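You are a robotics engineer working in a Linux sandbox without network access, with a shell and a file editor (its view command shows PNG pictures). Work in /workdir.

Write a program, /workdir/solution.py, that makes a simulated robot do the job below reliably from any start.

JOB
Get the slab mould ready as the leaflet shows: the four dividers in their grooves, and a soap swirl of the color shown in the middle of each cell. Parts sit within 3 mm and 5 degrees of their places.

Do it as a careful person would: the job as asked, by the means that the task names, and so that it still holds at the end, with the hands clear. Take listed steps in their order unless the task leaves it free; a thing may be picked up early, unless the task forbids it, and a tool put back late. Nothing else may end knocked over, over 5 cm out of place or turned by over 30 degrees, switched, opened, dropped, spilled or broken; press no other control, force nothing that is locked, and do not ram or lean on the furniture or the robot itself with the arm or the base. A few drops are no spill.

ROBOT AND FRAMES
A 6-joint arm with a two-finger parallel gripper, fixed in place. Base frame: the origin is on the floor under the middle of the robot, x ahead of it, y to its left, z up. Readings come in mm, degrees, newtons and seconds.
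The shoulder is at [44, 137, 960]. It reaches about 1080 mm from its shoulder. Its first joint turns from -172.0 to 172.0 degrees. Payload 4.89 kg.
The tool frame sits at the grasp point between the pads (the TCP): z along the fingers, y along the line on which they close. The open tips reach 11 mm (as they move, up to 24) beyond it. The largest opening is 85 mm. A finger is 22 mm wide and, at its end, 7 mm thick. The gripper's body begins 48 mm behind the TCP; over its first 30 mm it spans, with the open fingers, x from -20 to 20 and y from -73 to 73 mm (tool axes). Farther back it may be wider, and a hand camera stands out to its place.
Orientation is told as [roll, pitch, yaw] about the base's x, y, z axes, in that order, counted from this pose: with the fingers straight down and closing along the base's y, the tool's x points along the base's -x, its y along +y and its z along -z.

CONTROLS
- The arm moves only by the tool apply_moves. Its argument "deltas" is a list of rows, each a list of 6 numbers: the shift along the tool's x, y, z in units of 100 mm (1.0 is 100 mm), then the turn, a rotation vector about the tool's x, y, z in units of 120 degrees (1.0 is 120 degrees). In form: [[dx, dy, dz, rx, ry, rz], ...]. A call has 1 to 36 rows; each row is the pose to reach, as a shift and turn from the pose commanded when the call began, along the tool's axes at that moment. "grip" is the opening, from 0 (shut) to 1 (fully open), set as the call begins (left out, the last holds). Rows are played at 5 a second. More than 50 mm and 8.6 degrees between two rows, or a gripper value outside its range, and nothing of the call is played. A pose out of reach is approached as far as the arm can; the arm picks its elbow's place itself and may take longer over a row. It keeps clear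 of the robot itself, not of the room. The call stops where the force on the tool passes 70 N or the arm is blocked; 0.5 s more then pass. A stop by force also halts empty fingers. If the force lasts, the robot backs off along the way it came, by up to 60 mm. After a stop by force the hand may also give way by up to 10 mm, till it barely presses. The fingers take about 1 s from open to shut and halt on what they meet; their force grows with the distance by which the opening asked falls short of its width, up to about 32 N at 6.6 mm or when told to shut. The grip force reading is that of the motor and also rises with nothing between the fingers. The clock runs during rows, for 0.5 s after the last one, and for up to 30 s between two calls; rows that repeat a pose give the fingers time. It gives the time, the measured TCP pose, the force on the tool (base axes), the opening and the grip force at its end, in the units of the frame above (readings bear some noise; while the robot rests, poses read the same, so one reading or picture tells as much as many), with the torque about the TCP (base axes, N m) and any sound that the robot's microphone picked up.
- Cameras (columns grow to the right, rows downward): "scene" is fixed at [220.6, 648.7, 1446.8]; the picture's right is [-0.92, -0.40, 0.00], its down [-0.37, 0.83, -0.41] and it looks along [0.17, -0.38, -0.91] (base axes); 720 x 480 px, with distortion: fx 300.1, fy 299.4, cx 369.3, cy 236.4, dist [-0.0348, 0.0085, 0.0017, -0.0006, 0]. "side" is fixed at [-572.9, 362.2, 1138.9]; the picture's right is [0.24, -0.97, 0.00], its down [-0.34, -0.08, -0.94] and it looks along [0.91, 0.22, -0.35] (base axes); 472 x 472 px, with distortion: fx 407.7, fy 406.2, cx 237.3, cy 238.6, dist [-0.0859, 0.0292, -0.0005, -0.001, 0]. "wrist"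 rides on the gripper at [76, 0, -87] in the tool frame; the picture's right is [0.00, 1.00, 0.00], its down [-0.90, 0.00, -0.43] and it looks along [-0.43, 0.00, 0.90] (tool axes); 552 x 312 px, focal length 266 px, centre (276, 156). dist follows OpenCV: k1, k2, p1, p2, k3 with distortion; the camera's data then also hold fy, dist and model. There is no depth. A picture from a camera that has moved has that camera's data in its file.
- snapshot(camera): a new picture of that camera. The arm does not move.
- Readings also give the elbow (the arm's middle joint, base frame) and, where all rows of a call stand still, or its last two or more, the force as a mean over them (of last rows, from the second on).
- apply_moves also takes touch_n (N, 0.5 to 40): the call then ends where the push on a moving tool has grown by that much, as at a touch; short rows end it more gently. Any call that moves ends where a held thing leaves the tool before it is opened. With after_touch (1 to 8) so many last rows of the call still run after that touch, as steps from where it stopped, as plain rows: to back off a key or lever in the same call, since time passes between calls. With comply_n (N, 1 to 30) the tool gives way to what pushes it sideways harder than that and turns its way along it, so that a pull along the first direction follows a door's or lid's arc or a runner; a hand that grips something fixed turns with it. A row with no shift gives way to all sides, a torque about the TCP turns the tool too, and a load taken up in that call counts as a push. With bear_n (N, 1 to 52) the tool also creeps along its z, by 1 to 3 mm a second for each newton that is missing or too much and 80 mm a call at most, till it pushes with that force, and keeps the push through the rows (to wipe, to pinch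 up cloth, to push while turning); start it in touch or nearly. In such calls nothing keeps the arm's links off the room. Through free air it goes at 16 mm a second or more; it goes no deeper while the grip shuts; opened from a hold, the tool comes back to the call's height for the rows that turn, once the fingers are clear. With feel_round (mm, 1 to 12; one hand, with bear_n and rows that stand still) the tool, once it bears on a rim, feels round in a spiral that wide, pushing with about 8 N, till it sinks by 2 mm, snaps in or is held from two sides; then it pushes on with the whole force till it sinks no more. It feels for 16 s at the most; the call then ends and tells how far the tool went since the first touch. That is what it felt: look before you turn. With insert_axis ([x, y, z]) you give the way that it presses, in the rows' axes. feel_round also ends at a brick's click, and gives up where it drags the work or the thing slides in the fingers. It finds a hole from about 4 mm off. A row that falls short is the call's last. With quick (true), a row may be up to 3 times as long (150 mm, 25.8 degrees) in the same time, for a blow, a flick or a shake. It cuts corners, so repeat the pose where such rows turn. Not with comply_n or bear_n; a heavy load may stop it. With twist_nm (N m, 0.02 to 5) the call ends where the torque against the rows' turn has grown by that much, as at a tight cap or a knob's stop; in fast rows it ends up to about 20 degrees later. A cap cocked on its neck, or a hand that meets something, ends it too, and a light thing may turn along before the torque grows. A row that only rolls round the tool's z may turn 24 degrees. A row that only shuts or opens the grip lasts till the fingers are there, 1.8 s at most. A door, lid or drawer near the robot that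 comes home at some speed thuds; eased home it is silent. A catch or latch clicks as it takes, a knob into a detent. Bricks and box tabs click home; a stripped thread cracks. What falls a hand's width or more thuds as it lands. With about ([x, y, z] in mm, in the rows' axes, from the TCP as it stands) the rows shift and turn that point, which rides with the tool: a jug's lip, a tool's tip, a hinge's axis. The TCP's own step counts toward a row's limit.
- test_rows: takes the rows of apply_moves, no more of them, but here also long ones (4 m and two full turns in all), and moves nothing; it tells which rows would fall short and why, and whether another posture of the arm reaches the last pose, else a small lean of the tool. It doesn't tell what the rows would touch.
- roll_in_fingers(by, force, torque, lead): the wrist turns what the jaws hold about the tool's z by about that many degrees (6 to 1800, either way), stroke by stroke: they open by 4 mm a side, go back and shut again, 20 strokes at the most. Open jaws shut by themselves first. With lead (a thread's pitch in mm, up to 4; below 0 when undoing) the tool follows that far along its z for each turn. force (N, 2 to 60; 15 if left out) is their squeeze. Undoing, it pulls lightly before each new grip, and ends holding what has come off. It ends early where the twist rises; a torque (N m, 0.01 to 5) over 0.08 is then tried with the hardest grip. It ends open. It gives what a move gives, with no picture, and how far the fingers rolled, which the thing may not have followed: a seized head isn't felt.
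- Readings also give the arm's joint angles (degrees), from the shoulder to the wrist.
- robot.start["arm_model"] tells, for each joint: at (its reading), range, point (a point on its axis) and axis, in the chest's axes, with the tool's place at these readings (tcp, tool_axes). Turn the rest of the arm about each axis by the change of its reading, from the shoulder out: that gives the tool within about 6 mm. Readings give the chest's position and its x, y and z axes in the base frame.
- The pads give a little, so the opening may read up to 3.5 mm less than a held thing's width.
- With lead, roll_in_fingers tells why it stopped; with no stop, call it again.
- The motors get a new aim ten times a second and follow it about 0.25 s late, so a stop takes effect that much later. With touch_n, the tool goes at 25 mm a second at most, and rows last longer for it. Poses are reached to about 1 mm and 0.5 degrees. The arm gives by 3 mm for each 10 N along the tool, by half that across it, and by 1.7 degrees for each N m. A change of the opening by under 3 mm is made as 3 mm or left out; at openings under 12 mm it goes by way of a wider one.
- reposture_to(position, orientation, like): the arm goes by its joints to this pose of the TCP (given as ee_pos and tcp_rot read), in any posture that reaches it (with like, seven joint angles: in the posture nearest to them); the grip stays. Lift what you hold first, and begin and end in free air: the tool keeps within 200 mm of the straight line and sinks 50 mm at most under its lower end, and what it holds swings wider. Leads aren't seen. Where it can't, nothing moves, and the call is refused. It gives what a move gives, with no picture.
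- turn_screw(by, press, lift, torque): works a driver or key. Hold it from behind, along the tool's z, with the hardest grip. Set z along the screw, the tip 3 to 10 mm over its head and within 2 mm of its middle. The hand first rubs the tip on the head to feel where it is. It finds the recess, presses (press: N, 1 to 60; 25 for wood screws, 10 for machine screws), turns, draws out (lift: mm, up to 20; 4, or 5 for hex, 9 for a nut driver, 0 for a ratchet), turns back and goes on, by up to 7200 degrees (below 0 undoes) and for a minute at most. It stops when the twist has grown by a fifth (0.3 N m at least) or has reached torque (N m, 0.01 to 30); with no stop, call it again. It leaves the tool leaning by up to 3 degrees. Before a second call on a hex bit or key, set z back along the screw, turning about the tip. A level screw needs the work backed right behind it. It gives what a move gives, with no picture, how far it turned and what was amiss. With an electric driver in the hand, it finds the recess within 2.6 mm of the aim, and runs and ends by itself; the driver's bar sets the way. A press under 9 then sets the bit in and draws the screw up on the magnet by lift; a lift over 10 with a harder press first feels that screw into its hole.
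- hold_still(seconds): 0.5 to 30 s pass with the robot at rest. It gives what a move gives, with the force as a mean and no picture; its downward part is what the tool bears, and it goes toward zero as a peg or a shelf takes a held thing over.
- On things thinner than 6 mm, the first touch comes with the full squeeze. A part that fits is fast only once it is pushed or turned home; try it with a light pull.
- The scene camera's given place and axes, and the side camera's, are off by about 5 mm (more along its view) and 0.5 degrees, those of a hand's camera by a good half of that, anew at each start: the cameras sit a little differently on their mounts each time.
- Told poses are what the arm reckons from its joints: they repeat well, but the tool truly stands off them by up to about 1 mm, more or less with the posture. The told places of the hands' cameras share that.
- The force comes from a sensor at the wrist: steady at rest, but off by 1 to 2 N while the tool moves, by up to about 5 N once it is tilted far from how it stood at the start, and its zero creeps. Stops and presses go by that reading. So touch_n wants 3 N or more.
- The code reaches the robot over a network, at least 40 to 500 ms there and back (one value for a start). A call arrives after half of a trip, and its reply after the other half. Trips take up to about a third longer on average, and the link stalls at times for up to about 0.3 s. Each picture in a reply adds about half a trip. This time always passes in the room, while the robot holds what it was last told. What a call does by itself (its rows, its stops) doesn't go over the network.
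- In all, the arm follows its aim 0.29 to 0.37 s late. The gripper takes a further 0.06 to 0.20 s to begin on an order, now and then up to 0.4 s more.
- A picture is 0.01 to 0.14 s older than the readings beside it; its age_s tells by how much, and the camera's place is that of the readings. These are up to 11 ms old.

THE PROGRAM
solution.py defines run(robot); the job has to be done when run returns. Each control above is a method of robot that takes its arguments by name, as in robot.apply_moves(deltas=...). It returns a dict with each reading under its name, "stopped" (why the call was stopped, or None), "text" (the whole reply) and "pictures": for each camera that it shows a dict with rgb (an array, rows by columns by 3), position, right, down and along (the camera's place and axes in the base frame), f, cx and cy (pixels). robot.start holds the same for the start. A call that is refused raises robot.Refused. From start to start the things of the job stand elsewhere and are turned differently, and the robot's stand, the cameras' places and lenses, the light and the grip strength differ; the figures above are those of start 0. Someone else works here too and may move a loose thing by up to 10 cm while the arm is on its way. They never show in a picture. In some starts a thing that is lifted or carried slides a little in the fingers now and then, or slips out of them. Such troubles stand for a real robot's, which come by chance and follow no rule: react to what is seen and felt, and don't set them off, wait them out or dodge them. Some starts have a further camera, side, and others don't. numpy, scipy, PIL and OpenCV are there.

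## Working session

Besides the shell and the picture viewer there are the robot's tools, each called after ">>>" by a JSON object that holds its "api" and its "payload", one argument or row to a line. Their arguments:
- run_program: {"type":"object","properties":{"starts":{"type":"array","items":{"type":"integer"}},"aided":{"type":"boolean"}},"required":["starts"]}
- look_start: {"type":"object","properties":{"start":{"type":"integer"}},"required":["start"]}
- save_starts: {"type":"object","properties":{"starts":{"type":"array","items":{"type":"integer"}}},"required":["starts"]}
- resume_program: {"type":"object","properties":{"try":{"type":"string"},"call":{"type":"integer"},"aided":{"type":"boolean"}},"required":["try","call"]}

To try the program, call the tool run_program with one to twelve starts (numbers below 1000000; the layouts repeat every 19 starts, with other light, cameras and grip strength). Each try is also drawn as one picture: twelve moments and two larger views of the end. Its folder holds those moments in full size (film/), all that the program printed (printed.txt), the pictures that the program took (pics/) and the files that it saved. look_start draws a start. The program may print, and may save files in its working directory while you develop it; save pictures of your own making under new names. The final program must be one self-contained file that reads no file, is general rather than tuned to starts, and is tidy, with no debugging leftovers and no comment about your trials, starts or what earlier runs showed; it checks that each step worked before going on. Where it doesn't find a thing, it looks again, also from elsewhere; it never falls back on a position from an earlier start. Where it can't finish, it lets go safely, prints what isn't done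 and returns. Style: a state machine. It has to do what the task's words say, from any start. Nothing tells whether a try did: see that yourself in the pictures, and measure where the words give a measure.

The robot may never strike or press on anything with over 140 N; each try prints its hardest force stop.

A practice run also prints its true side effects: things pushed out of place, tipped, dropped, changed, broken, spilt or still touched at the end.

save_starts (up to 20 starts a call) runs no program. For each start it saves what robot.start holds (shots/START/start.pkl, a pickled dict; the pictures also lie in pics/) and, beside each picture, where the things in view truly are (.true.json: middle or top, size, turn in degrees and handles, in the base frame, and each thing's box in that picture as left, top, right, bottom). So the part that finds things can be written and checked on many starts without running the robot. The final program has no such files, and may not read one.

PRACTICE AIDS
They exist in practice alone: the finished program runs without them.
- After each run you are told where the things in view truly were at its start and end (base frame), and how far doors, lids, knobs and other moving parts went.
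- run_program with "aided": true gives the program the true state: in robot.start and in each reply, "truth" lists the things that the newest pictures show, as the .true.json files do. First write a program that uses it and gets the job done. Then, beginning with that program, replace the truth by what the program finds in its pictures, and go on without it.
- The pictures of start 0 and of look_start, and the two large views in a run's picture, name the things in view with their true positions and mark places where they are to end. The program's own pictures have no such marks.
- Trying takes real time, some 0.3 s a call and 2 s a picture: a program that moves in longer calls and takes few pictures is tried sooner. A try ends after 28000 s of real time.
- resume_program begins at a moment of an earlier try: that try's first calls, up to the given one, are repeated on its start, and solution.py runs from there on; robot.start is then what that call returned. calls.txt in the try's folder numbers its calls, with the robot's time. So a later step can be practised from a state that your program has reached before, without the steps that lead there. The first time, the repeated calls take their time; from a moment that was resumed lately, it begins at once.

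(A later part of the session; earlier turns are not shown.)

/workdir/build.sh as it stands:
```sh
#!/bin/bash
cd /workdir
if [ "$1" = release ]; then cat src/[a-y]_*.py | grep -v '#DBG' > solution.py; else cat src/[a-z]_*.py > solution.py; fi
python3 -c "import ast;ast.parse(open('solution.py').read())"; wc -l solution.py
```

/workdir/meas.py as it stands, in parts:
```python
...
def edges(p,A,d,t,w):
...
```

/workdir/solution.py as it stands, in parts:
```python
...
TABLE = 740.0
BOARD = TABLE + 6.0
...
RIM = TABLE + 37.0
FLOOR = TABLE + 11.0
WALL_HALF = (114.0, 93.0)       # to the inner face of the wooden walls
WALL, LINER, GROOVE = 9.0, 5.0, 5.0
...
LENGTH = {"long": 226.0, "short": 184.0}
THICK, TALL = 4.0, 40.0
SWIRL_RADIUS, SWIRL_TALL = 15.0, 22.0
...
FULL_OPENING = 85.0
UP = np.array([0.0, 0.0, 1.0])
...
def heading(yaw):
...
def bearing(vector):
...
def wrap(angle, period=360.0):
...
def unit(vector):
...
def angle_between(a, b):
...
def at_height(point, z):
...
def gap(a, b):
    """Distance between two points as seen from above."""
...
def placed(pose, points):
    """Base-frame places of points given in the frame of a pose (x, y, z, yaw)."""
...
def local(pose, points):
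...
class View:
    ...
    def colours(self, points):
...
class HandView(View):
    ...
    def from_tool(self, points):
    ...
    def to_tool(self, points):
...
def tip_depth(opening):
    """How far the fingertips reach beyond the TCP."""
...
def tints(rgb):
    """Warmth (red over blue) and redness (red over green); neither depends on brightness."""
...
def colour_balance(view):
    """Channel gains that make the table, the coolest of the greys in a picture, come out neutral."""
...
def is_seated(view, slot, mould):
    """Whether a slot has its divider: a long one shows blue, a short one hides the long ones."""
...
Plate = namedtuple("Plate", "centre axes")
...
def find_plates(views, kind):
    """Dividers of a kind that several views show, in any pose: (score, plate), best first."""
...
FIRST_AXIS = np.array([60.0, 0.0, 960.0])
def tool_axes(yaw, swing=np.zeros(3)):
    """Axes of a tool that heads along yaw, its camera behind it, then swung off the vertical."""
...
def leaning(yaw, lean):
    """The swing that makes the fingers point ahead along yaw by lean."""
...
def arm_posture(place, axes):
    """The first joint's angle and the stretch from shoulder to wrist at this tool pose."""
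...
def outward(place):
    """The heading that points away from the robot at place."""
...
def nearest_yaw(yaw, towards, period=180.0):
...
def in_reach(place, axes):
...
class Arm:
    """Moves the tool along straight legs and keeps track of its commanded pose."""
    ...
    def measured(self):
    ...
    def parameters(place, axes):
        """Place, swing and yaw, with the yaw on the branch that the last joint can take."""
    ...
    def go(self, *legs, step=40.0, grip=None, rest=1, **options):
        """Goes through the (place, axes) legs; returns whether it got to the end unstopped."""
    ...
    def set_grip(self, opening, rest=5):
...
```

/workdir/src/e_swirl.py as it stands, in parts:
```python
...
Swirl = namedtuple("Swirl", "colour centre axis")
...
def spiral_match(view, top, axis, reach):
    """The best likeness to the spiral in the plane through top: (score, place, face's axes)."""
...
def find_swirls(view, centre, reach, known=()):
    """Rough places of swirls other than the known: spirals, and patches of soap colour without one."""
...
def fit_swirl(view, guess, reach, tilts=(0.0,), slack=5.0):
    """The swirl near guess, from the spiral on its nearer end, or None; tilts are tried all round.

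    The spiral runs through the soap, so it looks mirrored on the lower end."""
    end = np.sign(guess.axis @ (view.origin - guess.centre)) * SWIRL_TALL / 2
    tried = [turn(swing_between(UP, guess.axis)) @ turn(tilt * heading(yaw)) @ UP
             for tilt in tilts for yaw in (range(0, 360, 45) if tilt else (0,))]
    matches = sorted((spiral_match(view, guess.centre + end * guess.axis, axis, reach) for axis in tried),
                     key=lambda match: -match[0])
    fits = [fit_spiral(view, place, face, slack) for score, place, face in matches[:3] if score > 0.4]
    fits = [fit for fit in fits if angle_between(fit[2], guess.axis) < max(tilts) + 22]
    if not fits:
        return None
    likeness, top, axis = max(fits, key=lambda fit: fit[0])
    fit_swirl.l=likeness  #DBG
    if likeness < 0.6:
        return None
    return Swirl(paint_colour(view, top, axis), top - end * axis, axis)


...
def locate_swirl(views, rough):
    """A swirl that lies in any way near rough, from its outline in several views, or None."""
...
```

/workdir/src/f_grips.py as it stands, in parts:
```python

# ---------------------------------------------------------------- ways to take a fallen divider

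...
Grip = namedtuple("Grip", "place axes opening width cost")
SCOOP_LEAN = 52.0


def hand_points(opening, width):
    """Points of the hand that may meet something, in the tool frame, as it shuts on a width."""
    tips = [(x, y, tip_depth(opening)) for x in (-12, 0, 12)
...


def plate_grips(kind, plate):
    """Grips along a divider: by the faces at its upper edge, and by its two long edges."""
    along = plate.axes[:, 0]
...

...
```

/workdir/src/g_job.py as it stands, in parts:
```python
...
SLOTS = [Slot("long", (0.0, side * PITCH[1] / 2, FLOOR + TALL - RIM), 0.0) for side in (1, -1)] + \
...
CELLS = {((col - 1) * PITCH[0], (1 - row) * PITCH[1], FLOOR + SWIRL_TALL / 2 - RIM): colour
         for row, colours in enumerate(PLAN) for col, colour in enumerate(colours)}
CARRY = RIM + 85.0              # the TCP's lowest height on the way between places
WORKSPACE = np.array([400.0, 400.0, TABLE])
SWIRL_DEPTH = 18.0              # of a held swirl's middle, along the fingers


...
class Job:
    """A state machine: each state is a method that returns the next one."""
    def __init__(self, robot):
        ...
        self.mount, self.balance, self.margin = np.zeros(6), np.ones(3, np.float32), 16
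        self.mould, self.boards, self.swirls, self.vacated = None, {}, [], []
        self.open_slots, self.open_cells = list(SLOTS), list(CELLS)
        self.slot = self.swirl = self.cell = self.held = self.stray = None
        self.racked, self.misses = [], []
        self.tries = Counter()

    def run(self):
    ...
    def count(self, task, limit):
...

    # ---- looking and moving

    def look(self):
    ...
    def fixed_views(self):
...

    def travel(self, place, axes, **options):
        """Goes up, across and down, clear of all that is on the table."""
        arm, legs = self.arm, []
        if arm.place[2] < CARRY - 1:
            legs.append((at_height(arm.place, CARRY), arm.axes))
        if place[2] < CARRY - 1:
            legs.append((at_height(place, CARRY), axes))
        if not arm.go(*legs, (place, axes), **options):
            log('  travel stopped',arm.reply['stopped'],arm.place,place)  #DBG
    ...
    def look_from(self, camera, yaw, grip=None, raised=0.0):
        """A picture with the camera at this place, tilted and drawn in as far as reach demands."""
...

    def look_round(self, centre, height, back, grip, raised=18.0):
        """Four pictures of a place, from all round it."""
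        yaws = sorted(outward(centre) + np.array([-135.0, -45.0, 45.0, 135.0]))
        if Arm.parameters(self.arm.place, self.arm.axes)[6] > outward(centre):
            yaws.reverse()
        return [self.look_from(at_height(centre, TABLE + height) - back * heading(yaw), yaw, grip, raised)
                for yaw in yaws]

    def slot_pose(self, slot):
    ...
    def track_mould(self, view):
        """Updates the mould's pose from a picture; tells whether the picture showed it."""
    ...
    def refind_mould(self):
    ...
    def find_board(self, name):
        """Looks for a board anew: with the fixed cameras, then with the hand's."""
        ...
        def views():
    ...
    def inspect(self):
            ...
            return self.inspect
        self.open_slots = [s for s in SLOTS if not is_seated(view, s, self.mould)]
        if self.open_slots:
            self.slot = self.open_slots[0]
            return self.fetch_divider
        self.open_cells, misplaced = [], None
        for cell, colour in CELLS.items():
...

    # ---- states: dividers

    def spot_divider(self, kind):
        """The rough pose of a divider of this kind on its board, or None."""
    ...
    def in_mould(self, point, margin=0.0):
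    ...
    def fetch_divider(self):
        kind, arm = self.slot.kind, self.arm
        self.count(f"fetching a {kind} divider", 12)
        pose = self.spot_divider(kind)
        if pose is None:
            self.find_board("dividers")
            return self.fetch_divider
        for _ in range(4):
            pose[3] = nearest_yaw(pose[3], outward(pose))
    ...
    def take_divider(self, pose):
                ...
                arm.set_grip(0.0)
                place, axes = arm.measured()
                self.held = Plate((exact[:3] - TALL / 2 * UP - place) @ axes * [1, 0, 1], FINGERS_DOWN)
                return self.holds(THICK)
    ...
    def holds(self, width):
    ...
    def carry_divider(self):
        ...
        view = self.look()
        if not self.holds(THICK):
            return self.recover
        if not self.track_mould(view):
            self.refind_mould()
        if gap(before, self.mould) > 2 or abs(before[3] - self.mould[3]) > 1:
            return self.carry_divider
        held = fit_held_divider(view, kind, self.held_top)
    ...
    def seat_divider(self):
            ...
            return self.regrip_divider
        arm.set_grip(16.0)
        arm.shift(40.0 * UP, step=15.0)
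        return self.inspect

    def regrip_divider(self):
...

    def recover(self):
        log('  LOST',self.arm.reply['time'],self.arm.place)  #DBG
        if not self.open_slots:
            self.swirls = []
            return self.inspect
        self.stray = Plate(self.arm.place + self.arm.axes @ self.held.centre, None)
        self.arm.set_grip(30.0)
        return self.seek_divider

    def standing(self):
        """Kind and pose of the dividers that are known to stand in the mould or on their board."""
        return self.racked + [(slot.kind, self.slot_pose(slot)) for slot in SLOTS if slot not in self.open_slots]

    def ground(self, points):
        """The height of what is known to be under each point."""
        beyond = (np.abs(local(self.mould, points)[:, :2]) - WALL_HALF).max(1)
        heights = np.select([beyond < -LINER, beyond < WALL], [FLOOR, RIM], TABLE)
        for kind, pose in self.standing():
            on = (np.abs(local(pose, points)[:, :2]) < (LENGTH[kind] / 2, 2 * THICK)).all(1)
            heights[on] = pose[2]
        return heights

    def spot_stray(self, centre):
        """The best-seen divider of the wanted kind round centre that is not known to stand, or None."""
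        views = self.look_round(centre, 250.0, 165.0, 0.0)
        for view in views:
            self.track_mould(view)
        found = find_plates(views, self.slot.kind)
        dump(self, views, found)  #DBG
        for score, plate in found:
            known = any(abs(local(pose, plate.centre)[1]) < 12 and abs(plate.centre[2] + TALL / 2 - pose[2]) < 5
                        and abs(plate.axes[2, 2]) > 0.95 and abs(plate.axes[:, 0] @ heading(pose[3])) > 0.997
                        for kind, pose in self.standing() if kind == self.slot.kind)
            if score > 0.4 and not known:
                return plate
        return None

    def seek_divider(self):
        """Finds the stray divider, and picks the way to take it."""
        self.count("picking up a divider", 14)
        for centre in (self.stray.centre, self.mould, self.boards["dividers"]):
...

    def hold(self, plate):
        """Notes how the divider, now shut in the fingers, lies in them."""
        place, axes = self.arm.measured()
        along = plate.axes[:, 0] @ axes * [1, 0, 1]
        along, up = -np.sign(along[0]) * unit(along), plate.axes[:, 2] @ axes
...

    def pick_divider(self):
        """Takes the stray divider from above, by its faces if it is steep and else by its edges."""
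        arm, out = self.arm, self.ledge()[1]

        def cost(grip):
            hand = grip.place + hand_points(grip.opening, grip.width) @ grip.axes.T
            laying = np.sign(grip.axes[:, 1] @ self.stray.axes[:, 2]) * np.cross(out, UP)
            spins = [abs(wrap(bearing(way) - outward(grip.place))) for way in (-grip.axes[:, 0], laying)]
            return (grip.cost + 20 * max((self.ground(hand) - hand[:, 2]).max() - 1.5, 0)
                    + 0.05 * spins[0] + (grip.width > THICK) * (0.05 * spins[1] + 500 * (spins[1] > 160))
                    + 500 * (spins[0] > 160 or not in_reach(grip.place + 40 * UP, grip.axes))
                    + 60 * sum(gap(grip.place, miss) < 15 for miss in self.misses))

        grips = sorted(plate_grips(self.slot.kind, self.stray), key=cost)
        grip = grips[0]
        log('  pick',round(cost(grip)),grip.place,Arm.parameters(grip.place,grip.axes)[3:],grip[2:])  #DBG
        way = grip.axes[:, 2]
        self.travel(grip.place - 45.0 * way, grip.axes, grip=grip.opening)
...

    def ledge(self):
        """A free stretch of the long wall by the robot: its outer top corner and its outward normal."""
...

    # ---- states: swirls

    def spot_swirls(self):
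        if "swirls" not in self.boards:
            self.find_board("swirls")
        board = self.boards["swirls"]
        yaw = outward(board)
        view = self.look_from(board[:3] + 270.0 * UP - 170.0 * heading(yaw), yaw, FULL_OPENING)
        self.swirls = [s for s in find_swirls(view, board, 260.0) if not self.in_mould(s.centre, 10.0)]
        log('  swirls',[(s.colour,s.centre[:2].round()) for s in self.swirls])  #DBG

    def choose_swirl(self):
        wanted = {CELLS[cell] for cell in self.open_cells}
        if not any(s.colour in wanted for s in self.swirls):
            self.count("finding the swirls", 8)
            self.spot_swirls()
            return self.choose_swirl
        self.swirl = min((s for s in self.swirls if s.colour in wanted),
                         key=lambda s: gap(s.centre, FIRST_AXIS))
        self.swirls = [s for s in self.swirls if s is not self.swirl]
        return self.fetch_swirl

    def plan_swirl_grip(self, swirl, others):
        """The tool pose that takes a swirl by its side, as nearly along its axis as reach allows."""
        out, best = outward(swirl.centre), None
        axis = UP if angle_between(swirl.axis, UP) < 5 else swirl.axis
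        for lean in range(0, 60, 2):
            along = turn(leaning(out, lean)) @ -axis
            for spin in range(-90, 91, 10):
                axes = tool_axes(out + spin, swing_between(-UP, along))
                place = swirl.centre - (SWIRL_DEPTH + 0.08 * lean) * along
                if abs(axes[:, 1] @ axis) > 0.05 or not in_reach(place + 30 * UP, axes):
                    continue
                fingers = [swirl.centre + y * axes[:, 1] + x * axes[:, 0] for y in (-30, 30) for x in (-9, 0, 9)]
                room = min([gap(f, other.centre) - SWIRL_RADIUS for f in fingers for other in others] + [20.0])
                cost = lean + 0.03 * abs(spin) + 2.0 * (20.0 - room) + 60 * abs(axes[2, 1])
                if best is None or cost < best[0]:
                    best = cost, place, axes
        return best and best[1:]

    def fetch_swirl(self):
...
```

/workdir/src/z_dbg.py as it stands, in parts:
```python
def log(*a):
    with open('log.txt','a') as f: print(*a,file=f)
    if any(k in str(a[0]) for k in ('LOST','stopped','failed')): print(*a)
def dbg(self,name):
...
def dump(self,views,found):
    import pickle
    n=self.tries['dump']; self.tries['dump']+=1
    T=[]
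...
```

```bash
cd /workdir; python3 - <<'E'
p='src/e_swirl.py'; s=open(p).read()
s=s.replace("""    if likeness < 0.6:
""","""    this_way, mirrored = (spiral_match(view, top, way, 3.0)[0] for way in (axis, -axis))
    if likeness < 0.6 or mirrored > this_way:
""")
open(p,'w').write(s)

p='src/f_grips.py'; s=open(p).read()
a=s.index('def hand_points'); b=s.index('def plate_grips')
s=s[:a]+'''def hand_points(grip):
    """Points of the hand that may meet something as it takes a grip."""
    inner, depth = grip.opening / 2, tip_depth(grip.opening)
    fingers = [(x, y, depth) for x in range(-11, 12, 4) for y in np.linspace(inner + 7, grip.width / 2 + 1, 6)]
    fingers += [(x, inner + 11, depth - 25) for x in range(-11, 12, 4)]
    body = [(x, y, z) for x in (-20, 0, 20) for y, z in ((inner + 25, -15), (58, -40), (72, -50))]
    half = np.array(fingers + body + [(60, 20, -62), (100, 20, -70)], float)
    return grip.place + np.r_[half, half * [1, -1, 1]] @ grip.axes.T


def wrist_spin(place, axes):
    """How far the last joint is from its middle, or infinity where the arm cannot take the pose."""
    spin = abs(Arm.parameters(place, axes)[6] - arm_posture(place, axes)[0])
    return spin if spin < 150 and in_reach(place + 30.0 * UP, axes) else np.inf


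def upright_lean(axis):
    """The lean of the tool that stands up a swirl with this axis in the tool frame."""
    return -nearest_yaw(np.degrees(np.arctan2(axis[0], -axis[2])), 120.0, 360.0)


def swirl_grips(swirl):
    """Grips across a swirl's round side and, if it lies on that, by its ends."""
    grips = []
    for yaw in bearing(swirl.axis) + np.arange(0.0, 360.0, 10.0):
        askew = abs(heading(yaw + 90) @ swirl.axis)
        if 0.15 < askew < 0.96:
            continue
        for lean in range(-30, 37, 2):
            axes = tool_axes(yaw, leaning(yaw, lean))
            place = swirl.centre - (SWIRL_DEPTH + 0.08 * abs(lean)) * axes[:, 2]
            if askew > 0.5:
                width, cost = SWIRL_TALL, 125.0 + abs(lean)
            else:
                width, cost = 2 * SWIRL_RADIUS, abs(upright_lean(swirl.axis @ axes)) + 100 * askew
            cost += 0.03 * wrist_spin(place, axes) + 0.2 * abs(lean)
            if cost < 200:
                grips += [Grip(place, axes, width + play, width, cost + 2 * (11 - play)) for play in (11.0, 6.0)]
    return grips


'''+s[b:]
s=s.replace("SCOOP_LEAN = 52.0\n","SCOOP_LEAN = 52.0\nSWIRL_DEPTH = 18.0              # of a held swirl's middle, along the fingers\n")
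s=s.replace("ways to take a fallen divider","ways to take hold")
open(p,'w').write(s)

p='src/g_job.py'; s=open(p).read()
s=s.replace("SWIRL_DEPTH = 18.0              # of a held swirl's middle, along the fingers\n","")
s=s.replace("CARRY = RIM + 85.0              # the TCP's lowest height on the way between places\n",
"""# The TCP's lowest height on the way between places: with a swirl, and otherwise.
CARRY_SWIRL, CARRY = RIM + 55.0, RIM + 75.0
""")
s=s.replace("""        self.mould, self.boards, self.swirls, self.vacated = None, {}, [], []
        self.open_slots, self.open_cells = list(SLOTS), list(CELLS)
        self.slot = self.swirl = self.cell = self.held = self.stray = None
        self.racked, self.misses = [], []
""","""        self.mould, self.boards = None, {}
        self.open_slots, self.open_cells = list(SLOTS), list(CELLS)
        self.slot = self.swirl = self.cell = self.stray = None     # what is being worked on
        self.held = self.taken_at = None    # its pose in the tool frame, and the tool's as it took it
        self.racked, self.swirls = [], []   # the dividers and swirls that are known to wait
        self.misses, self.views, self.search = [], [], None
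""")
s=s.replace('''    def travel(self, place, axes, **options):
        """Goes up, across and down, clear of all that is on the table."""
        arm, legs = self.arm, []
        if arm.place[2] < CARRY - 1:
            legs.append((at_height(arm.place, CARRY), arm.axes))
        if place[2] < CARRY - 1:
            legs.append((at_height(place, CARRY), axes))
''','''    def travel(self, place, axes, height=CARRY, **options):
        """Goes up, across and down, clear of all that is on the table."""
        arm, legs = self.arm, []
        if arm.place[2] < height - 1:
            legs.append((at_height(arm.place, height), arm.axes))
        if place[2] < height - 1:
            legs.append((at_height(place, height), axes))
''')
s=s.replace('''    def look_round(self, centre, height, back, grip, raised=18.0):
        """Four pictures of a place, from all round it."""
''','''    def look_round(self, centre, height, back, raised):
        """Takes four pictures of a place, from all round it."""
''')
s=s.replace('''        return [self.look_from(at_height(centre, TABLE + height) - back * heading(yaw), yaw, grip, raised)
                for yaw in yaws]
''','''        self.views = [self.look_from(at_height(centre, TABLE + height) - back * heading(yaw), yaw, 0.0, raised)
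                      for yaw in yaws]
        for view in self.views:
            before = self.mould
            if self.track_mould(view) and gap(before, self.mould) < 6:
                self.mould = before

    def drag(self, top, yaw, shift):
        """Presses the shut fingertips on a thing and slides it along."""
        arm, place, axes = self.arm, top + tip_depth(0.0) * UP, tool_axes(yaw)
        self.travel(place + 25.0 * UP, axes, grip=0.0, rest=3)
        arm.go((place - 7.0 * UP, axes), step=2.0, touch_n=3.0)
        log('  drag',top,shift,round(arm.place[2]-place[2],1))  #DBG
        if abs(arm.place[2] - place[2]) < 6:
            arm.shift(shift, step=4.0, bear_n=5.0)
        arm.shift(30.0 * UP, step=10.0)
''')
# inspect
a=s.index("        self.open_cells, misplaced = [], None"); b=s.index("    # ---- states: dividers")
s=s[:a]+'''        self.open_cells, in_place = [], []
        for cell, colour in CELLS.items():
            middle = placed(self.mould, cell)
            swirl = fit_swirl(view, Swirl(colour, middle, UP), 6.0, slack=0.3)
            if swirl and (cell==self.cell or gap(swirl.centre, middle) > 1.8): log('  cell',cell[:2],swirl.colour,(swirl.centre-middle).round(1),round(angle_between(swirl.axis,UP),1),round(fit_swirl.l,2))  #DBG
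            if swirl and swirl.colour == colour and gap(swirl.centre, middle) < 1.8 and swirl.axis[2] > 0.98:
                in_place.append(swirl)
            else:
                self.open_cells.append(cell)
        self.swirls = [s for s in self.swirls if not self.in_mould(s.centre, 25.0)]
        self.note([s for s in find_swirls(view, self.mould, 200.0, in_place) if self.in_mould(s.centre, 25.0)])
        return self.choose_swirl if self.open_cells else self.finish

'''+s[b:]
s=s.replace('''        self.count(f"fetching a {kind} divider", 12)
        pose = self.spot_divider(kind)
        if pose is None:
            self.find_board("dividers")
            return self.fetch_divider
''','''        tries = self.count("fetching a divider", 9)
        pose = self.spot_divider(kind)
        if pose is None and self.held is None:
            self.find_board("dividers")
            return self.fetch_divider
        if pose is None or tries % 3 == 0:
            self.stray = Plate((self.boards["dividers"] if pose is None else pose)[:3], None)
            return self.seek_divider
''')
s=s.replace('''                place, axes = arm.measured()
                self.held = Plate((exact[:3]''','''                place, axes = self.taken_at = arm.measured()
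                self.held = Plate((exact[:3]''')
s=s.replace('''        arm.set_grip(16.0)
        arm.shift(40.0 * UP, step=15.0)
        return self.inspect
''','''        arm.set_grip(16.0)
        arm.shift(40.0 * UP, step=15.0)
        return self.inspect
''')
s=s.replace('''        if not self.holds(THICK):
            return self.recover
        arm.set_grip(13.0)
''','''        if not self.holds(THICK):
            return self.recover
        if arm.place[2] < grip[2] - 13:
            return self.carry_divider
        arm.set_grip(13.0)
''')
a=s.index("    def recover(self):"); b=s.index("    def hold(self, plate):")
s=s[:a]+'''    def recover(self):
        log('  LOST',self.arm.reply['time'].split()[1] if isinstance(self.arm.reply['time'],str) else '',self.arm.place)  #DBG
        self.stray = Plate(self.arm.place + self.arm.axes @ self.held.centre, None)
        self.arm.set_grip(30.0)
        return self.seek_divider

    def standing(self):
        """Kind and pose of the dividers that are known to stand in the mould or on their board."""
        return self.racked + [(slot.kind, self.slot_pose(slot)) for slot in SLOTS if slot not in self.open_slots]

    def ground(self, points, views=()):
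        """The height of what is under each point; a board is told by its colour in views."""
        heights = np.full(len(points), TABLE)
        if views:
            warmth = np.array([tints(view.colours(points * (1, 1, 0) + BOARD * UP))[0] for view in views])
            heights[2 * (warmth > 0.27).sum(0) > np.isfinite(warmth).sum(0)] = BOARD
        beyond = (np.abs(local(self.mould, points)[:, :2]) - WALL_HALF).max(1)
        heights = np.select([beyond < -LINER - 1.5, beyond < WALL + 1.5], [FLOOR, RIM], heights)
        for kind, pose in self.standing():
            heights[(np.abs(local(pose, points)[:, :2]) < (LENGTH[kind] / 2, THICK / 2 + 1.5)).all(1)] = pose[2]
        for swirl in self.swirls:
            off = np.linalg.norm((points - swirl.centre)[:, :2], axis=1)
            heights = np.maximum(heights, swirl.centre[2] + np.minimum(12.0, 40.0 - 2.0 * off))
        return heights

    def clash(self, grip, views=()):
        """How deep the hand would have to go into other things for a grip."""
        hand = hand_points(grip)
        return max((self.ground(hand, views) - hand[:, 2]).max(), 0.0)

    def spot_stray(self, centre):
        """The likeliest stray divider round centre: score, plate, and the place and views it was seen in."""
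        self.look_round(centre, 250.0, 165.0, 18.0)
        found = find_plates(self.views, self.slot.kind)
        dump(self, self.views, found)  #DBG
        sightings = [(0.0, None, centre, self.views)]
        for score, plate in found:
            yaw, upright = bearing(plate.axes[:, 0]), abs(plate.axes[2, 2]) > 0.85
            if not upright and self.in_mould(plate.centre, -20.0) and abs(wrap(yaw - self.mould[3], 90)) < 4:
                score *= 0.7        # the mould's own edges can look like that
            if not (upright and any(abs(local(pose, plate.centre)[1]) < 12 and abs(wrap(yaw - pose[3], 180)) < 4
                                    and abs(plate.centre[2] + TALL / 2 - pose[2]) < 10
                                    for kind, pose in self.standing() if kind == self.slot.kind)):
                sightings.append((score, plate, centre, self.views))
        return max(sightings, key=lambda sighting: sighting[0])

    def seek_divider(self):
        """Finds the stray divider, and picks the way to take it."""
        self.count("picking up a divider", 20)
        sightings = []
        for centre in (self.stray.centre, self.mould, self.boards["dividers"]):
            sightings.append(self.spot_stray(centre))
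            score, plate = sightings[-1][:2]
            if score > 0.25 and gap(plate.centre, centre) > 50:
                sightings[-1] = self.spot_stray(plate.centre)
            if sightings[-1][0] > 0.48:
                break
        score, plate, _, self.views = max(sightings, key=lambda sighting: sighting[0])
        if score < 0.36:
            return self.inspect
        if np.linalg.norm(plate.centre - self.stray.centre) > 12:
            self.misses = []
        self.stray = plate
        corner, out = self.ledge()
        offset = plate.centre - corner
        if plate.axes[:, 2] @ out > 0.97 and abs(offset[2] - THICK / 2) < 5 and -8 < offset @ out < 2:
            return self.scoop_divider
        return self.pick_divider

'''+s[b:]
s=s.replace('''        place, axes = self.arm.measured()
        along = plate.axes''','''        place, axes = self.taken_at = self.arm.measured()
        along = plate.axes''')
a=s.index("    def pick_divider(self):"); b=s.index("        way = grip.axes[:, 2]")
s=s[:a]+'''    def pick_divider(self):
        """Takes the stray divider from above, by its faces if it is steep and else by its edges."""
        arm, out = self.arm, self.ledge()[1]

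        def cost(grip):
            laying = np.sign(grip.axes[:, 1] @ self.stray.axes[:, 2]) * np.cross(out, UP)
            spin = abs(wrap(bearing(laying) - outward(grip.place))) if grip.width > THICK else 0.0
            return (grip.cost + 20 * max(self.clash(grip, self.views) - 1.5, 0)
                    + 0.05 * min(wrist_spin(*grip[:2]) + spin + 1e4 * (spin > 160), 1e4)
                    + 100 * sum(gap(grip.place, miss) < 25 for miss in self.misses))

        grip = min(plate_grips(self.slot.kind, self.stray), key=cost)
        log('  pick',round(cost(grip)),grip.place,Arm.parameters(grip.place,grip.axes)[3:],grip[2:],round(self.clash(grip,self.views),1))  #DBG
        if abs(self.stray.axes[2, 1]) > 0.8 and (self.clash(grip, self.views) > 3.5 or len(self.misses) > 2):
            return self.drag_divider
'''+s[b:]
s=s.replace('''    def ledge(self):''','''    def drag_divider(self):
        """Slides a divider that lies flat to where the fingers have room beside it."""
        plate, half = self.stray, LENGTH[self.slot.kind] / 2
        outline = plate.centre + np.array([(t, 0, z) for t in np.linspace(-half, half, 15) for z in (-17, 17)]) @ plate.axes.T
        grips = [g for g in plate_grips(self.slot.kind, plate) if g.width > THICK and g.axes[:, 0] @ plate.axes[:, 0] > 0]
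        away = heading(outward(plate.centre))

        def cost(shift):
            swept = np.concatenate([outline + part * shift for part in np.linspace(0.2, 1.0, 5)])
            in_the_way = (self.ground(swept, self.views) - swept[:, 2] > 1.0).mean()
            beside = [self.clash(grip._replace(place=grip.place + shift, opening=grip.opening + 10), self.views)
                      for grip in grips]
            return 300 * in_the_way + 5 * np.mean(np.sort(beside)[:3]) + 0.1 * np.hypot(*shift[:2]) + max(-shift @ away - 15, 0)

        shift = min((far * heading(bearing(plate.axes[:, 0]) + yaw) for far in (20, 40, 70, 100, 140)
                     for yaw in range(0, 360, 15)), key=cost)
        self.drag(plate.centre + THICK / 2 * UP, nearest_yaw(bearing(plate.axes[:, 0]) + 90, bearing(away)), shift)
        self.stray, self.misses = Plate(plate.centre + shift, None), []
        return self.seek_divider

    def ledge(self):''')
a=s.index("    # ---- states: swirls")
s=s[:a]+'''    # ---- states: swirls

    def note(self, seen):
        """Adds swirls to those known to wait, in place of what was known there."""
        self.swirls = seen + [s for s in self.swirls if all(gap(s.centre, new.centre) > 25 for new in seen)]

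    def sightings(self):
        """The loose swirls in one picture after another: of their board, round the mould, of everything."""
        if "swirls" not in self.boards:
            self.find_board("swirls")
        board = self.boards["swirls"]
        for centre in (board, (board + self.mould) / 2, self.mould):
            for spin in (0.0, 80.0, -80.0):
                yaw = outward(centre) + spin
                view = self.look_from(at_height(centre, BOARD + 270.0) - 170.0 * heading(yaw), yaw, FULL_OPENING)
                yield find_swirls(view, centre, 260.0)
        for view in self.fixed_views():
            view.rgb *= colour_balance(view)
            yield find_swirls(view, self.mould, 550.0)

    def is_loose(self, swirl):
        """Whether a sighting is within reach, and neither in the mould nor on the leaflet behind it."""
        behind, aside, _ = local(np.r_[self.mould[:3], outward(self.mould)], swirl.centre)
        return (300 < gap(swirl.centre, FIRST_AXIS) < 1050 and not self.in_mould(swirl.centre, 10.0)
                and (behind < 230 or abs(aside) > 0.75 * behind))

    def choose_swirl(self):
        wanted = [s for s in self.swirls if s.colour in {CELLS[cell] for cell in self.open_cells}]
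        if not wanted:
            self.search = self.search or self.sightings()
            seen = next(self.search, None)
            if seen is None:
                self.count("finding a swirl", 1)
                self.search = None
                return self.inspect
            self.note([s for s in seen if self.is_loose(s)])
            log('  swirls',[(s.colour[0],*s.centre[:2].astype(int).tolist()) for s in self.swirls])  #DBG
            return self.choose_swirl
        self.swirl = min(wanted, key=lambda s: (not self.in_mould(s.centre, 25.0), gap(s.centre, FIRST_AXIS)))
        self.swirls = [s for s in self.swirls if s is not self.swirl]
        return self.fetch_swirl

    def fetch_swirl(self):
        """Has a close look at the chosen swirl: one if it stands on its board, else from all round."""
        self.count("fetching a swirl", 30)
        rough, swirl = self.swirl, None
        if not self.in_mould(rough.centre, 25.0):
            yaw = outward(rough.centre)
            view = self.look_from(at_height(rough.centre, BOARD + 185.0) - 105.0 * heading(yaw), yaw, 60.0)
            swirl = fit_swirl(view, rough._replace(axis=UP), 22.0, tilts=(0.0, 22.0))
            seen = find_swirls(view, rough.centre, 130.0, [swirl] if swirl else [])
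            self.note([s for s in seen if self.is_loose(s)])
            if swirl is None and all(gap(s.centre, rough.centre) > 35 for s in seen):
                log('  swirl failed to show',rough.centre)  #DBG
                return self.choose_swirl
        if swirl is None:
            self.look_round(rough.centre, 215.0, *((85.0, 8.0) if self.in_mould(rough.centre, 25.0) else (140.0, 16.0)))
            swirl = locate_swirl(self.views, rough)
            dumps(self,rough)  #DBG
        log('  swirl',swirl and (swirl.colour,swirl.centre.round(1),round(angle_between(swirl.axis,UP),1)),[(t['name'][0],t['centre'],t['tilt']) for t in self.truth if 'soap' in t['name'] and gap(t['centre'],rough.centre)<30])  #DBG
        self.swirls = [s for s in self.swirls if gap(s.centre, (swirl or rough).centre) > 25]
        cells = [cell for cell in self.open_cells if swirl and CELLS[cell] == swirl.colour]
        if not cells:
            return self.choose_swirl
        self.swirl, self.cell = swirl, min(cells, key=lambda cell: gap(placed(self.mould, cell), swirl.centre))
        return self.take_swirl

    def take_swirl(self):
        arm, swirl = self.arm, self.swirl
        grip = min(swirl_grips(swirl), key=lambda grip: grip.cost + 30 * self.clash(grip), default=None)
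        if grip is None:
            return self.choose_swirl
        log('  grip',grip.place.round(1),Arm.parameters(*grip[:2])[3:].round(1),grip.opening,round(grip.cost),round(self.clash(grip),1))  #DBG
        missed = any(gap(swirl.centre, miss) < 3 for miss in self.misses)
        if self.in_mould(swirl.centre) and swirl.centre[2] < RIM and (missed or self.clash(grip) > 1):
            return self.drag_swirl
        self.travel(grip.place + 45.0 * UP, grip.axes, grip.place[2] + 60.0, grip=grip.opening, rest=2)
        arm.go((grip.place, grip.axes), step=3.0, touch_n=5.0)
        if arm.place[2] < grip.place[2] + 4:
            arm.set_grip(0.0)
            if self.holds(grip.width):
                place, axes = self.taken_at = arm.measured()
                axis = swirl.axis @ axes * ((0, 1, 0) if grip.width == SWIRL_TALL else (1, 0, 1))
                self.held = Swirl(swirl.colour, (swirl.centre - place) @ axes * (1, 0, 1), unit(axis))
                self.search = None
                arm.shift(35.0 * UP, step=10.0)
                return self.set_swirl if angle_between(self.held.axis, -UP) < 10 else self.restand_swirl
            arm.set_grip(grip.opening)
        log('  grasp failed',arm.opening,round(arm.place[2]-grip.place[2],1))  #DBG
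        self.misses.append(swirl.centre)
        arm.shift(45.0 * UP, step=15.0)
        return self.fetch_swirl

    def drag_swirl(self):
        """Slides or rolls a swirl that lies in a cell towards its middle, away from the walls."""
        swirl, yaw = self.swirl, nearest_yaw(self.mould[3], outward(self.mould), 90.0)
        middle = min((placed(self.mould, cell) for cell in CELLS), key=lambda middle: gap(middle, swirl.centre))
        shift, top = at_height(middle - swirl.centre, 0.0), swirl.centre + SWIRL_TALL / 2 * UP
        if abs(swirl.axis[2]) < 0.7:
            yaw, top = nearest_yaw(bearing(swirl.axis) + 90, yaw), swirl.centre + SWIRL_RADIUS * UP
            rolled = shift @ heading(yaw)
            shift += (np.clip(2 * rolled, -20, 20) - rolled) * heading(yaw)
        self.drag(top, yaw, shift)
        self.misses = []
        return self.inspect

    def holding_pose(self, centre, yaw):
        """The tool pose that has the held swirl at centre, as nearly upright as the hand may lean."""
        lean = 0.0 if abs(self.held.axis[1]) > 0.9 else np.clip(upright_lean(self.held.axis), -55.0, 40.0)
        axes = tool_axes(yaw, leaning(yaw, lean))
        return centre - axes @ self.held.centre, axes

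    def measure_held_swirl(self, view):
        guess = Swirl(None, view.from_tool(self.held.centre), view.tool[1] @ self.held.axis)
        swirl = fit_swirl(view, guess, 12.0, tilts=(0.0, 15.0), slack=0.3)
        log('  in hand',self.held.centre.round(1),swirl and (view.to_tool(swirl.centre).round(1),round(angle_between(swirl.axis,guess.axis),1)),self.arm.opening,dbg(self,'swirl'))  #DBG
        if swirl and (np.linalg.norm(swirl.centre - guess.centre) > 2.5 or angle_between(swirl.axis, guess.axis) > 4):
            self.held = Swirl(self.held.colour, view.to_tool(swirl.centre), swirl.axis @ view.tool[1])

    def lower_swirl(self, place, axes):
        """Lowers the held swirl till it touches; tells whether that was at about this tool pose."""
        arm = self.arm
        arm.go((at_height(place, max(arm.place[2], place[2] + 50.0)), axes), (place + 50.0 * UP, axes), step=20.0, rest=0)
        if arm.go((place + 5.0 * UP, axes), step=4.0, touch_n=5.0):
            arm.shift(-17.0 * UP, step=1.0, touch_n=3.0)
        log('  lowered',(arm.place-place).round(1),arm.opening)  #DBG
        return abs(arm.place[2] - place[2]) < 9 and arm.opening > 15

    def release_swirl(self):
        self.arm.set_grip(self.arm.opening + 8.0)
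        self.arm.shift(45.0 * UP, step=15.0)

    def restand_swirl(self):
        """Puts the held swirl on a free place of its board, nearer to upright, to take it anew."""
        arm = self.arm
        self.count("standing a swirl up", 12)

        def cost(grip):
            spot = grip.place + grip.axes @ self.held.centre
            room = min([gap(spot, s.centre) for s in self.swirls] + [gap(spot, miss) + 25 for miss in self.misses] + [60])
            return (0.1 * gap(spot, FIRST_AXIS) + 0.1 * wrist_spin(*grip[:2]) - 3 * room + 10 * self.clash(grip)
                    + max(330 - gap(grip.place - 242.0 * grip.axes[:, 2], FIRST_AXIS), 0))

        spots = placed(self.boards["swirls"], [(x, y, 14.0) for x in range(-75, 76, 25) for y in range(-90, 91, 30)])
        grip = min((Grip(*self.holding_pose(spot, outward(spot) + spin), 38.0, 30.0, 0.0)
                    for spot in spots for spin in range(-120, 121, 30)), key=cost)
        spot = grip.place + grip.axes @ self.held.centre
        log('  restand',spot,Arm.parameters(*grip[:2])[3:])  #DBG
        self.travel(at_height(grip.place, CARRY_SWIRL), grip.axes, CARRY_SWIRL, step=30.0)
        if arm.opening < 15:
            return self.lose_swirl
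        if not self.lower_swirl(*grip[:2]):
            self.misses.append(spot)
            return self.restand_swirl
        self.release_swirl()
        self.swirl = Swirl(self.held.colour, at_height(spot, BOARD + SWIRL_TALL / 2), UP)
        if self.cell is None:
            self.note([self.swirl])
            return self.inspect
        return self.fetch_swirl

    def set_swirl(self):
        """Carries the held swirl to its cell and stands it in the middle."""
        arm = self.arm
        tries = self.count("setting a swirl", 20)
        yaw = nearest_yaw(self.mould[3] + 90, outward(self.mould))
        place, axes = self.holding_pose(placed(self.mould, self.cell), yaw)
        self.travel(at_height(place, CARRY_SWIRL), axes, CARRY_SWIRL, step=30.0)
        if not self.holds(2 * SWIRL_RADIUS):
            return self.lose_swirl
        arm.go((at_height(place, RIM + 100.0), axes), step=20.0)
        view, before = self.look(), self.mould
        if not self.track_mould(view):
            self.refind_mould()
        if gap(before, self.mould) > 8 or not self.holds(2 * SWIRL_RADIUS):
            return self.set_swirl
        self.measure_held_swirl(view)
        if angle_between(self.held.axis, -UP) > 20:
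            return self.restand_swirl
        middle = placed(self.mould, self.cell)
        if not self.lower_swirl(*self.holding_pose(middle, nearest_yaw(self.mould[3] + 90, yaw))):
            log('  lowering failed')  #DBG
            if tries % 2 and self.holds(2 * SWIRL_RADIUS):
                return self.set_swirl
            self.cell = None
            return self.restand_swirl if self.holds(2 * SWIRL_RADIUS) else self.lose_swirl
        swirl = fit_swirl(self.look(), Swirl(None, middle, UP), 12.0, slack=0.3)
        log('  standing',swirl and ((swirl.centre-middle).round(1),round(angle_between(swirl.axis,UP),1)))  #DBG
        if swirl and gap(swirl.centre, middle) > 1.2:
            there = arm.place + at_height(middle - swirl.centre, 3.0)
            arm.go((arm.place + 3.0 * UP, arm.axes), (there, arm.axes), step=2.0, touch_n=5.0)
            arm.shift(-7.0 * UP, step=1.0, touch_n=3.0)
        self.release_swirl()
        return self.inspect

    def lose_swirl(self):
        """Goes on without the swirl that has left the fingers; it is found like any other."""
        log('  LOST swirl',self.arm.place)  #DBG
        self.arm.shift(30.0 * UP, step=10.0)
        return self.inspect

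    # ---- states: the end

    def finish(self):
        print("The mould is ready: four dividers and nine swirls are in place.")

    def give_up(self, reason):
        """Puts what the hand holds back where it was taken, clears the hand and says what is left."""
        arm = self.arm
        try:
            if arm.opening > 1.5 and arm.reply["grasp_force"] > 3 and self.taken_at:
                place, axes = self.taken_at
                self.travel(place + 45.0 * UP, axes, step=20.0)
                arm.go((place - 5.0 * UP, axes), step=2.0, touch_n=4.0)
                arm.set_grip(arm.opening + 10.0)
            arm.go((at_height(arm.place, max(arm.place[2], RIM + 120.0)), arm.axes), step=15.0, touch_n=15.0)
        except self.robot.Refused as refusal:
            print(f"The hand could not be cleared: {refusal}")
        print(f"Not finished, as {reason}. Still to be put in: {len(self.open_slots)} dividers, "
              f"and swirls {[CELLS[cell] for cell in self.open_cells]}.")


def run(robot):
    np.set_printoptions(precision=2,suppress=True,linewidth=170)  #DBG
    Job(robot).run()
'''
# progress resets the counts
s=s.replace('''        self.open_slots = [s for s in SLOTS if not is_seated(view, s, self.mould)]
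''','''        self.open_slots = [s for s in SLOTS if not is_seated(view, s, self.mould)]
        self.book_progress()
''')
s=s.replace('''        self.swirls = [s for s in self.swirls if not self.in_mould(s.centre, 25.0)]
        self.note(''','''        self.book_progress()
        self.swirls = [s for s in self.swirls if not self.in_mould(s.centre, 25.0)]
        self.note(''')
s=s.replace('''    # ---- looking and moving
''','''    def book_progress(self):
        """Each part that is newly in place starts the counts of tries afresh."""
        left = len(self.open_slots) + len(self.open_cells)
        if left < self.least_left:
            self.least_left, self.tries, self.misses = left, Counter(), []

    # ---- looking and moving
''')
s=s.replace("        self.tries = Counter()\n","        self.tries, self.least_left = Counter(), len(SLOTS) + len(CELLS)\n")
s=s.replace("log('  LOST',self.arm.reply['time'].split()[1] if isinstance(self.arm.reply['time'],str) else '',self.arm.place)","log('  LOST',self.arm.place)")
open(p,'w').write(s)

p='src/z_dbg.py'; s=open(p).read()
s=s.replace("n=self.tries['dump']; self.tries['dump']+=1","n=DUMPS[0]; DUMPS[0]+=1")
s+='''
DUMPS=[0,0]
def dumps(self,rough):
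    import pickle
    n=DUMPS[1]; DUMPS[1]+=1
    T=[t for v in self.views for t in v.truth if t['name'].startswith(rough.colour)]
    pickle.dump(dict(rough=tuple(rough),mount=self.mount,balance=self.balance,far=[v.raw for v in self.views],truth=min(T,key=lambda t:gap(t['centre'],rough.centre)) if T else None,mould=self.mould),open(f'sw{n:02d}.pkl','wb'))
'''
open(p,'w').write(s)
E
cat > x_sw.py <<'E'

class T(Job):
    """drops each swirl once, somewhere on its way"""
    nd=0
    def set_swirl(self):
        arm=self.arm
        if not hasattr(self,'rng'): self.rng=np.random.default_rng(int(abs(self.mould[0])*1e3)%1000+SEED); self.done=set()
        if len(self.open_cells) in self.done: return Job.set_swirl(self)
        self.done.add(len(self.open_cells))
        rng=self.rng; n=self.nd; self.nd+=1
        yaw=nearest_yaw(self.mould[3]+90,outward(self.mould))
        goal=placed(self.mould,self.cell)
        way=unit(at_height(goal-arm.place,0))
        goal=goal-way*rng.uniform(0,170)+np.r_[rng.uniform(-15,15,2),0]
        ax=tool_axes(yaw); goal[2]=CARRY_SWIRL
        self.travel(goal-50*way,ax,CARRY_SWIRL)
        arm.go((goal+10*way,ax),step=25,grip=45)
        log('DROP',n,local(self.mould,goal)[:2].round())
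        return self.lose_swirl
def run(robot):
    np.set_printoptions(precision=1,suppress=True,linewidth=170)
    T(robot).run()
SEED=0
E
sed -i "s/('LOST','stopped','failed')/('XLOST','failed')/" src/z_dbg.py
./build.sh; cat x_sw.py >> solution.py; python3 -m pyflakes solution.py 2>&1 | head
```

```text
1878 solution.py
python3.13: No module named pyflakes
```

>>> {"api": "run_program", "payload": {
  "starts": [9,13],
  "aided": true
}}

```text
start 9: the program ran to its end; ended at 1424 s after 596 calls; force stops 0; side effects: none; picture: runs/015_start9/film.png
truly, at the start (base frame, mm): slab mould middle [304.0, 583.0, 758.0], turned 3.0 degrees; long divider middle [33.0, 520.0, 766.0], turned 98.0 degrees; short divider middle [-66.0, 506.0, 766.0], turned 98.0 degrees; long divider middle [82.0, 527.0, 766.0], turned 98.0 degrees; short divider middle [-17.0, 513.0, 766.0], turned 98.0 degrees; red soap swirl middle [590.0, 454.0, 757.0], turned -75.0 degrees; yellow soap swirl middle [570.0, 518.0, 757.0], turned -28.0 degrees; green soap swirl middle [549.0, 598.0, 757.0], turned 19.0 degrees; yellow soap swirl middle [640.0, 538.0, 757.0], turned 66.0 degrees; green soap swirl middle [619.0, 617.0, 757.0], turned 113.0 degrees; red soap swirl middle [657.0, 465.0, 757.0], turned 160.0 degrees; green soap swirl middle [700.0, 633.0, 757.0], turned 84.0 degrees; red soap swirl middle [737.0, 495.0, 757.0], turned -160.0 degrees; yellow soap swirl middle [705.0, 561.0, 757.0], turned -59.0 degrees; divider board middle [8.0, 517.0, 749.0], turned 8.0 degrees
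truly, at the end (base frame, mm): slab mould middle [304.0, 583.0, 758.0], turned 3.0 degrees; long divider middle [305.0, 553.0, 771.0], turned 3.0 degrees; short divider middle [267.0, 580.0, 771.0], turned 93.0 degrees; long divider middle [302.0, 613.0, 771.0], turned 3.0 degrees; short divider middle [340.0, 584.0, 771.0], turned 93.0 degrees; red soap swirl middle [308.0, 522.0, 762.0], turned 98.0 degrees; yellow soap swirl middle [381.0, 526.0, 762.0], turned 28.0 degrees; green soap swirl middle [370.0, 663.0, 766.0], turned 2.0 degrees; yellow soap swirl middle [449.0, 611.0, 751.0], turned 124.0 degrees; green soap swirl middle [586.0, 428.0, 757.0], turned 106.0 degrees; red soap swirl middle [377.0, 587.0, 762.0], turned -134.0 degrees; green soap swirl middle [700.0, 633.0, 757.0], turned 84.0 degrees; red soap swirl middle [737.0, 495.0, 757.0], turned -160.0 degrees; yellow soap swirl middle [705.0, 561.0, 757.0], turned -59.0 degrees; divider board middle [8.0, 517.0, 749.0], turned 8.0 degrees; slab mould leaflet middle [463.0, 877.0, 873.0], turned -4.0 degrees
  lowering failed
  lowering failed
  grasp failed 41.6 9.6
  grasp failed 40.9 7.1
  grasp failed 41.2 9.3
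  grasp failed 36.0 4.4
  grasp failed 41.2 7.5
  grasp failed 40.9 9.9
  grasp failed 41.2 12.5
  grasp failed 41.2 11.5
  grasp failed 41.6 12.9
  grasp failed 36.0 13.0
  grasp failed 41.2 12.1
  grasp failed 41.2 13.1
Not finished, as fetching a swirl failed 30 times. Still to be put in: 0 dividers, and swirls ['red', 'yellow', 'green', 'yellow', 'green', 'green'].

start 13: the program ran to its end; ended at 1281 s after 519 calls; force stops 0; side effects: none; picture: runs/015_start13/film.png
truly, at the start (base frame, mm): slab mould middle [313.0, 543.0, 758.0], turned 78.0 degrees; long divider middle [24.0, 457.0, 766.0], turned 73.0 degrees; short divider middle [-72.0, 485.0, 766.0], turned 73.0 degrees; long divider middle [72.0, 443.0, 766.0], turned 73.0 degrees; short divider middle [-24.0, 471.0, 766.0], turned 73.0 degrees; red soap swirl middle [603.0, 372.0, 757.0], turned -86.0 degrees; yellow soap swirl middle [551.0, 434.0, 756.0], turned -85.0 degrees; green soap swirl middle [591.0, 521.0, 757.0], turned 8.0 degrees; yellow soap swirl middle [668.0, 444.0, 757.0], turned 55.0 degrees; green soap swirl middle [663.0, 525.0, 757.0], turned 102.0 degrees; red soap swirl middle [671.0, 369.0, 757.0], turned 149.0 degrees; green soap swirl middle [726.0, 529.0, 757.0], turned -164.0 degrees; red soap swirl middle [738.0, 375.0, 757.0], turned -117.0 degrees; yellow soap swirl middle [736.0, 454.0, 757.0], turned -70.0 degrees; swirl board middle [666.0, 447.0, 743.0], turned 4.0 degrees
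truly, at the end (base frame, mm): slab mould middle [313.0, 542.0, 758.0], turned 78.0 degrees; long divider middle [283.0, 548.0, 771.0], turned 78.0 degrees; short divider middle [320.0, 579.0, 771.0], turned -12.0 degrees; long divider middle [342.0, 536.0, 771.0], turned 78.0 degrees; short divider middle [305.0, 506.0, 771.0], turned -12.0 degrees; red soap swirl middle [254.0, 555.0, 762.0], turned 88.0 degrees; yellow soap swirl middle [370.0, 531.0, 762.0], turned 141.0 degrees; green soap swirl middle [355.0, 459.0, 762.0], turned -36.0 degrees; yellow soap swirl middle [327.0, 615.0, 762.0], turned 14.0 degrees; green soap swirl middle [313.0, 543.0, 762.0], turned 26.0 degrees; red soap swirl middle [386.0, 603.0, 762.0], turned 116.0 degrees; green soap swirl middle [268.0, 626.0, 762.0], turned 160.0 degrees; red soap swirl middle [297.0, 471.0, 762.0], turned -155.0 degrees; yellow soap swirl middle [239.0, 483.0, 762.0], turned -70.0 degrees; divider board middle [0.0, 464.0, 749.0], turned -17.0 degrees; slab mould leaflet middle [440.0, 924.0, 873.0], turned 7.0 degrees
  grasp failed 41.2 0.1
  swirl failed to show [552.  434.9 754.4]
  lowering failed
  lowering failed
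The mould is ready: four dividers and nine swirls are in place.
```

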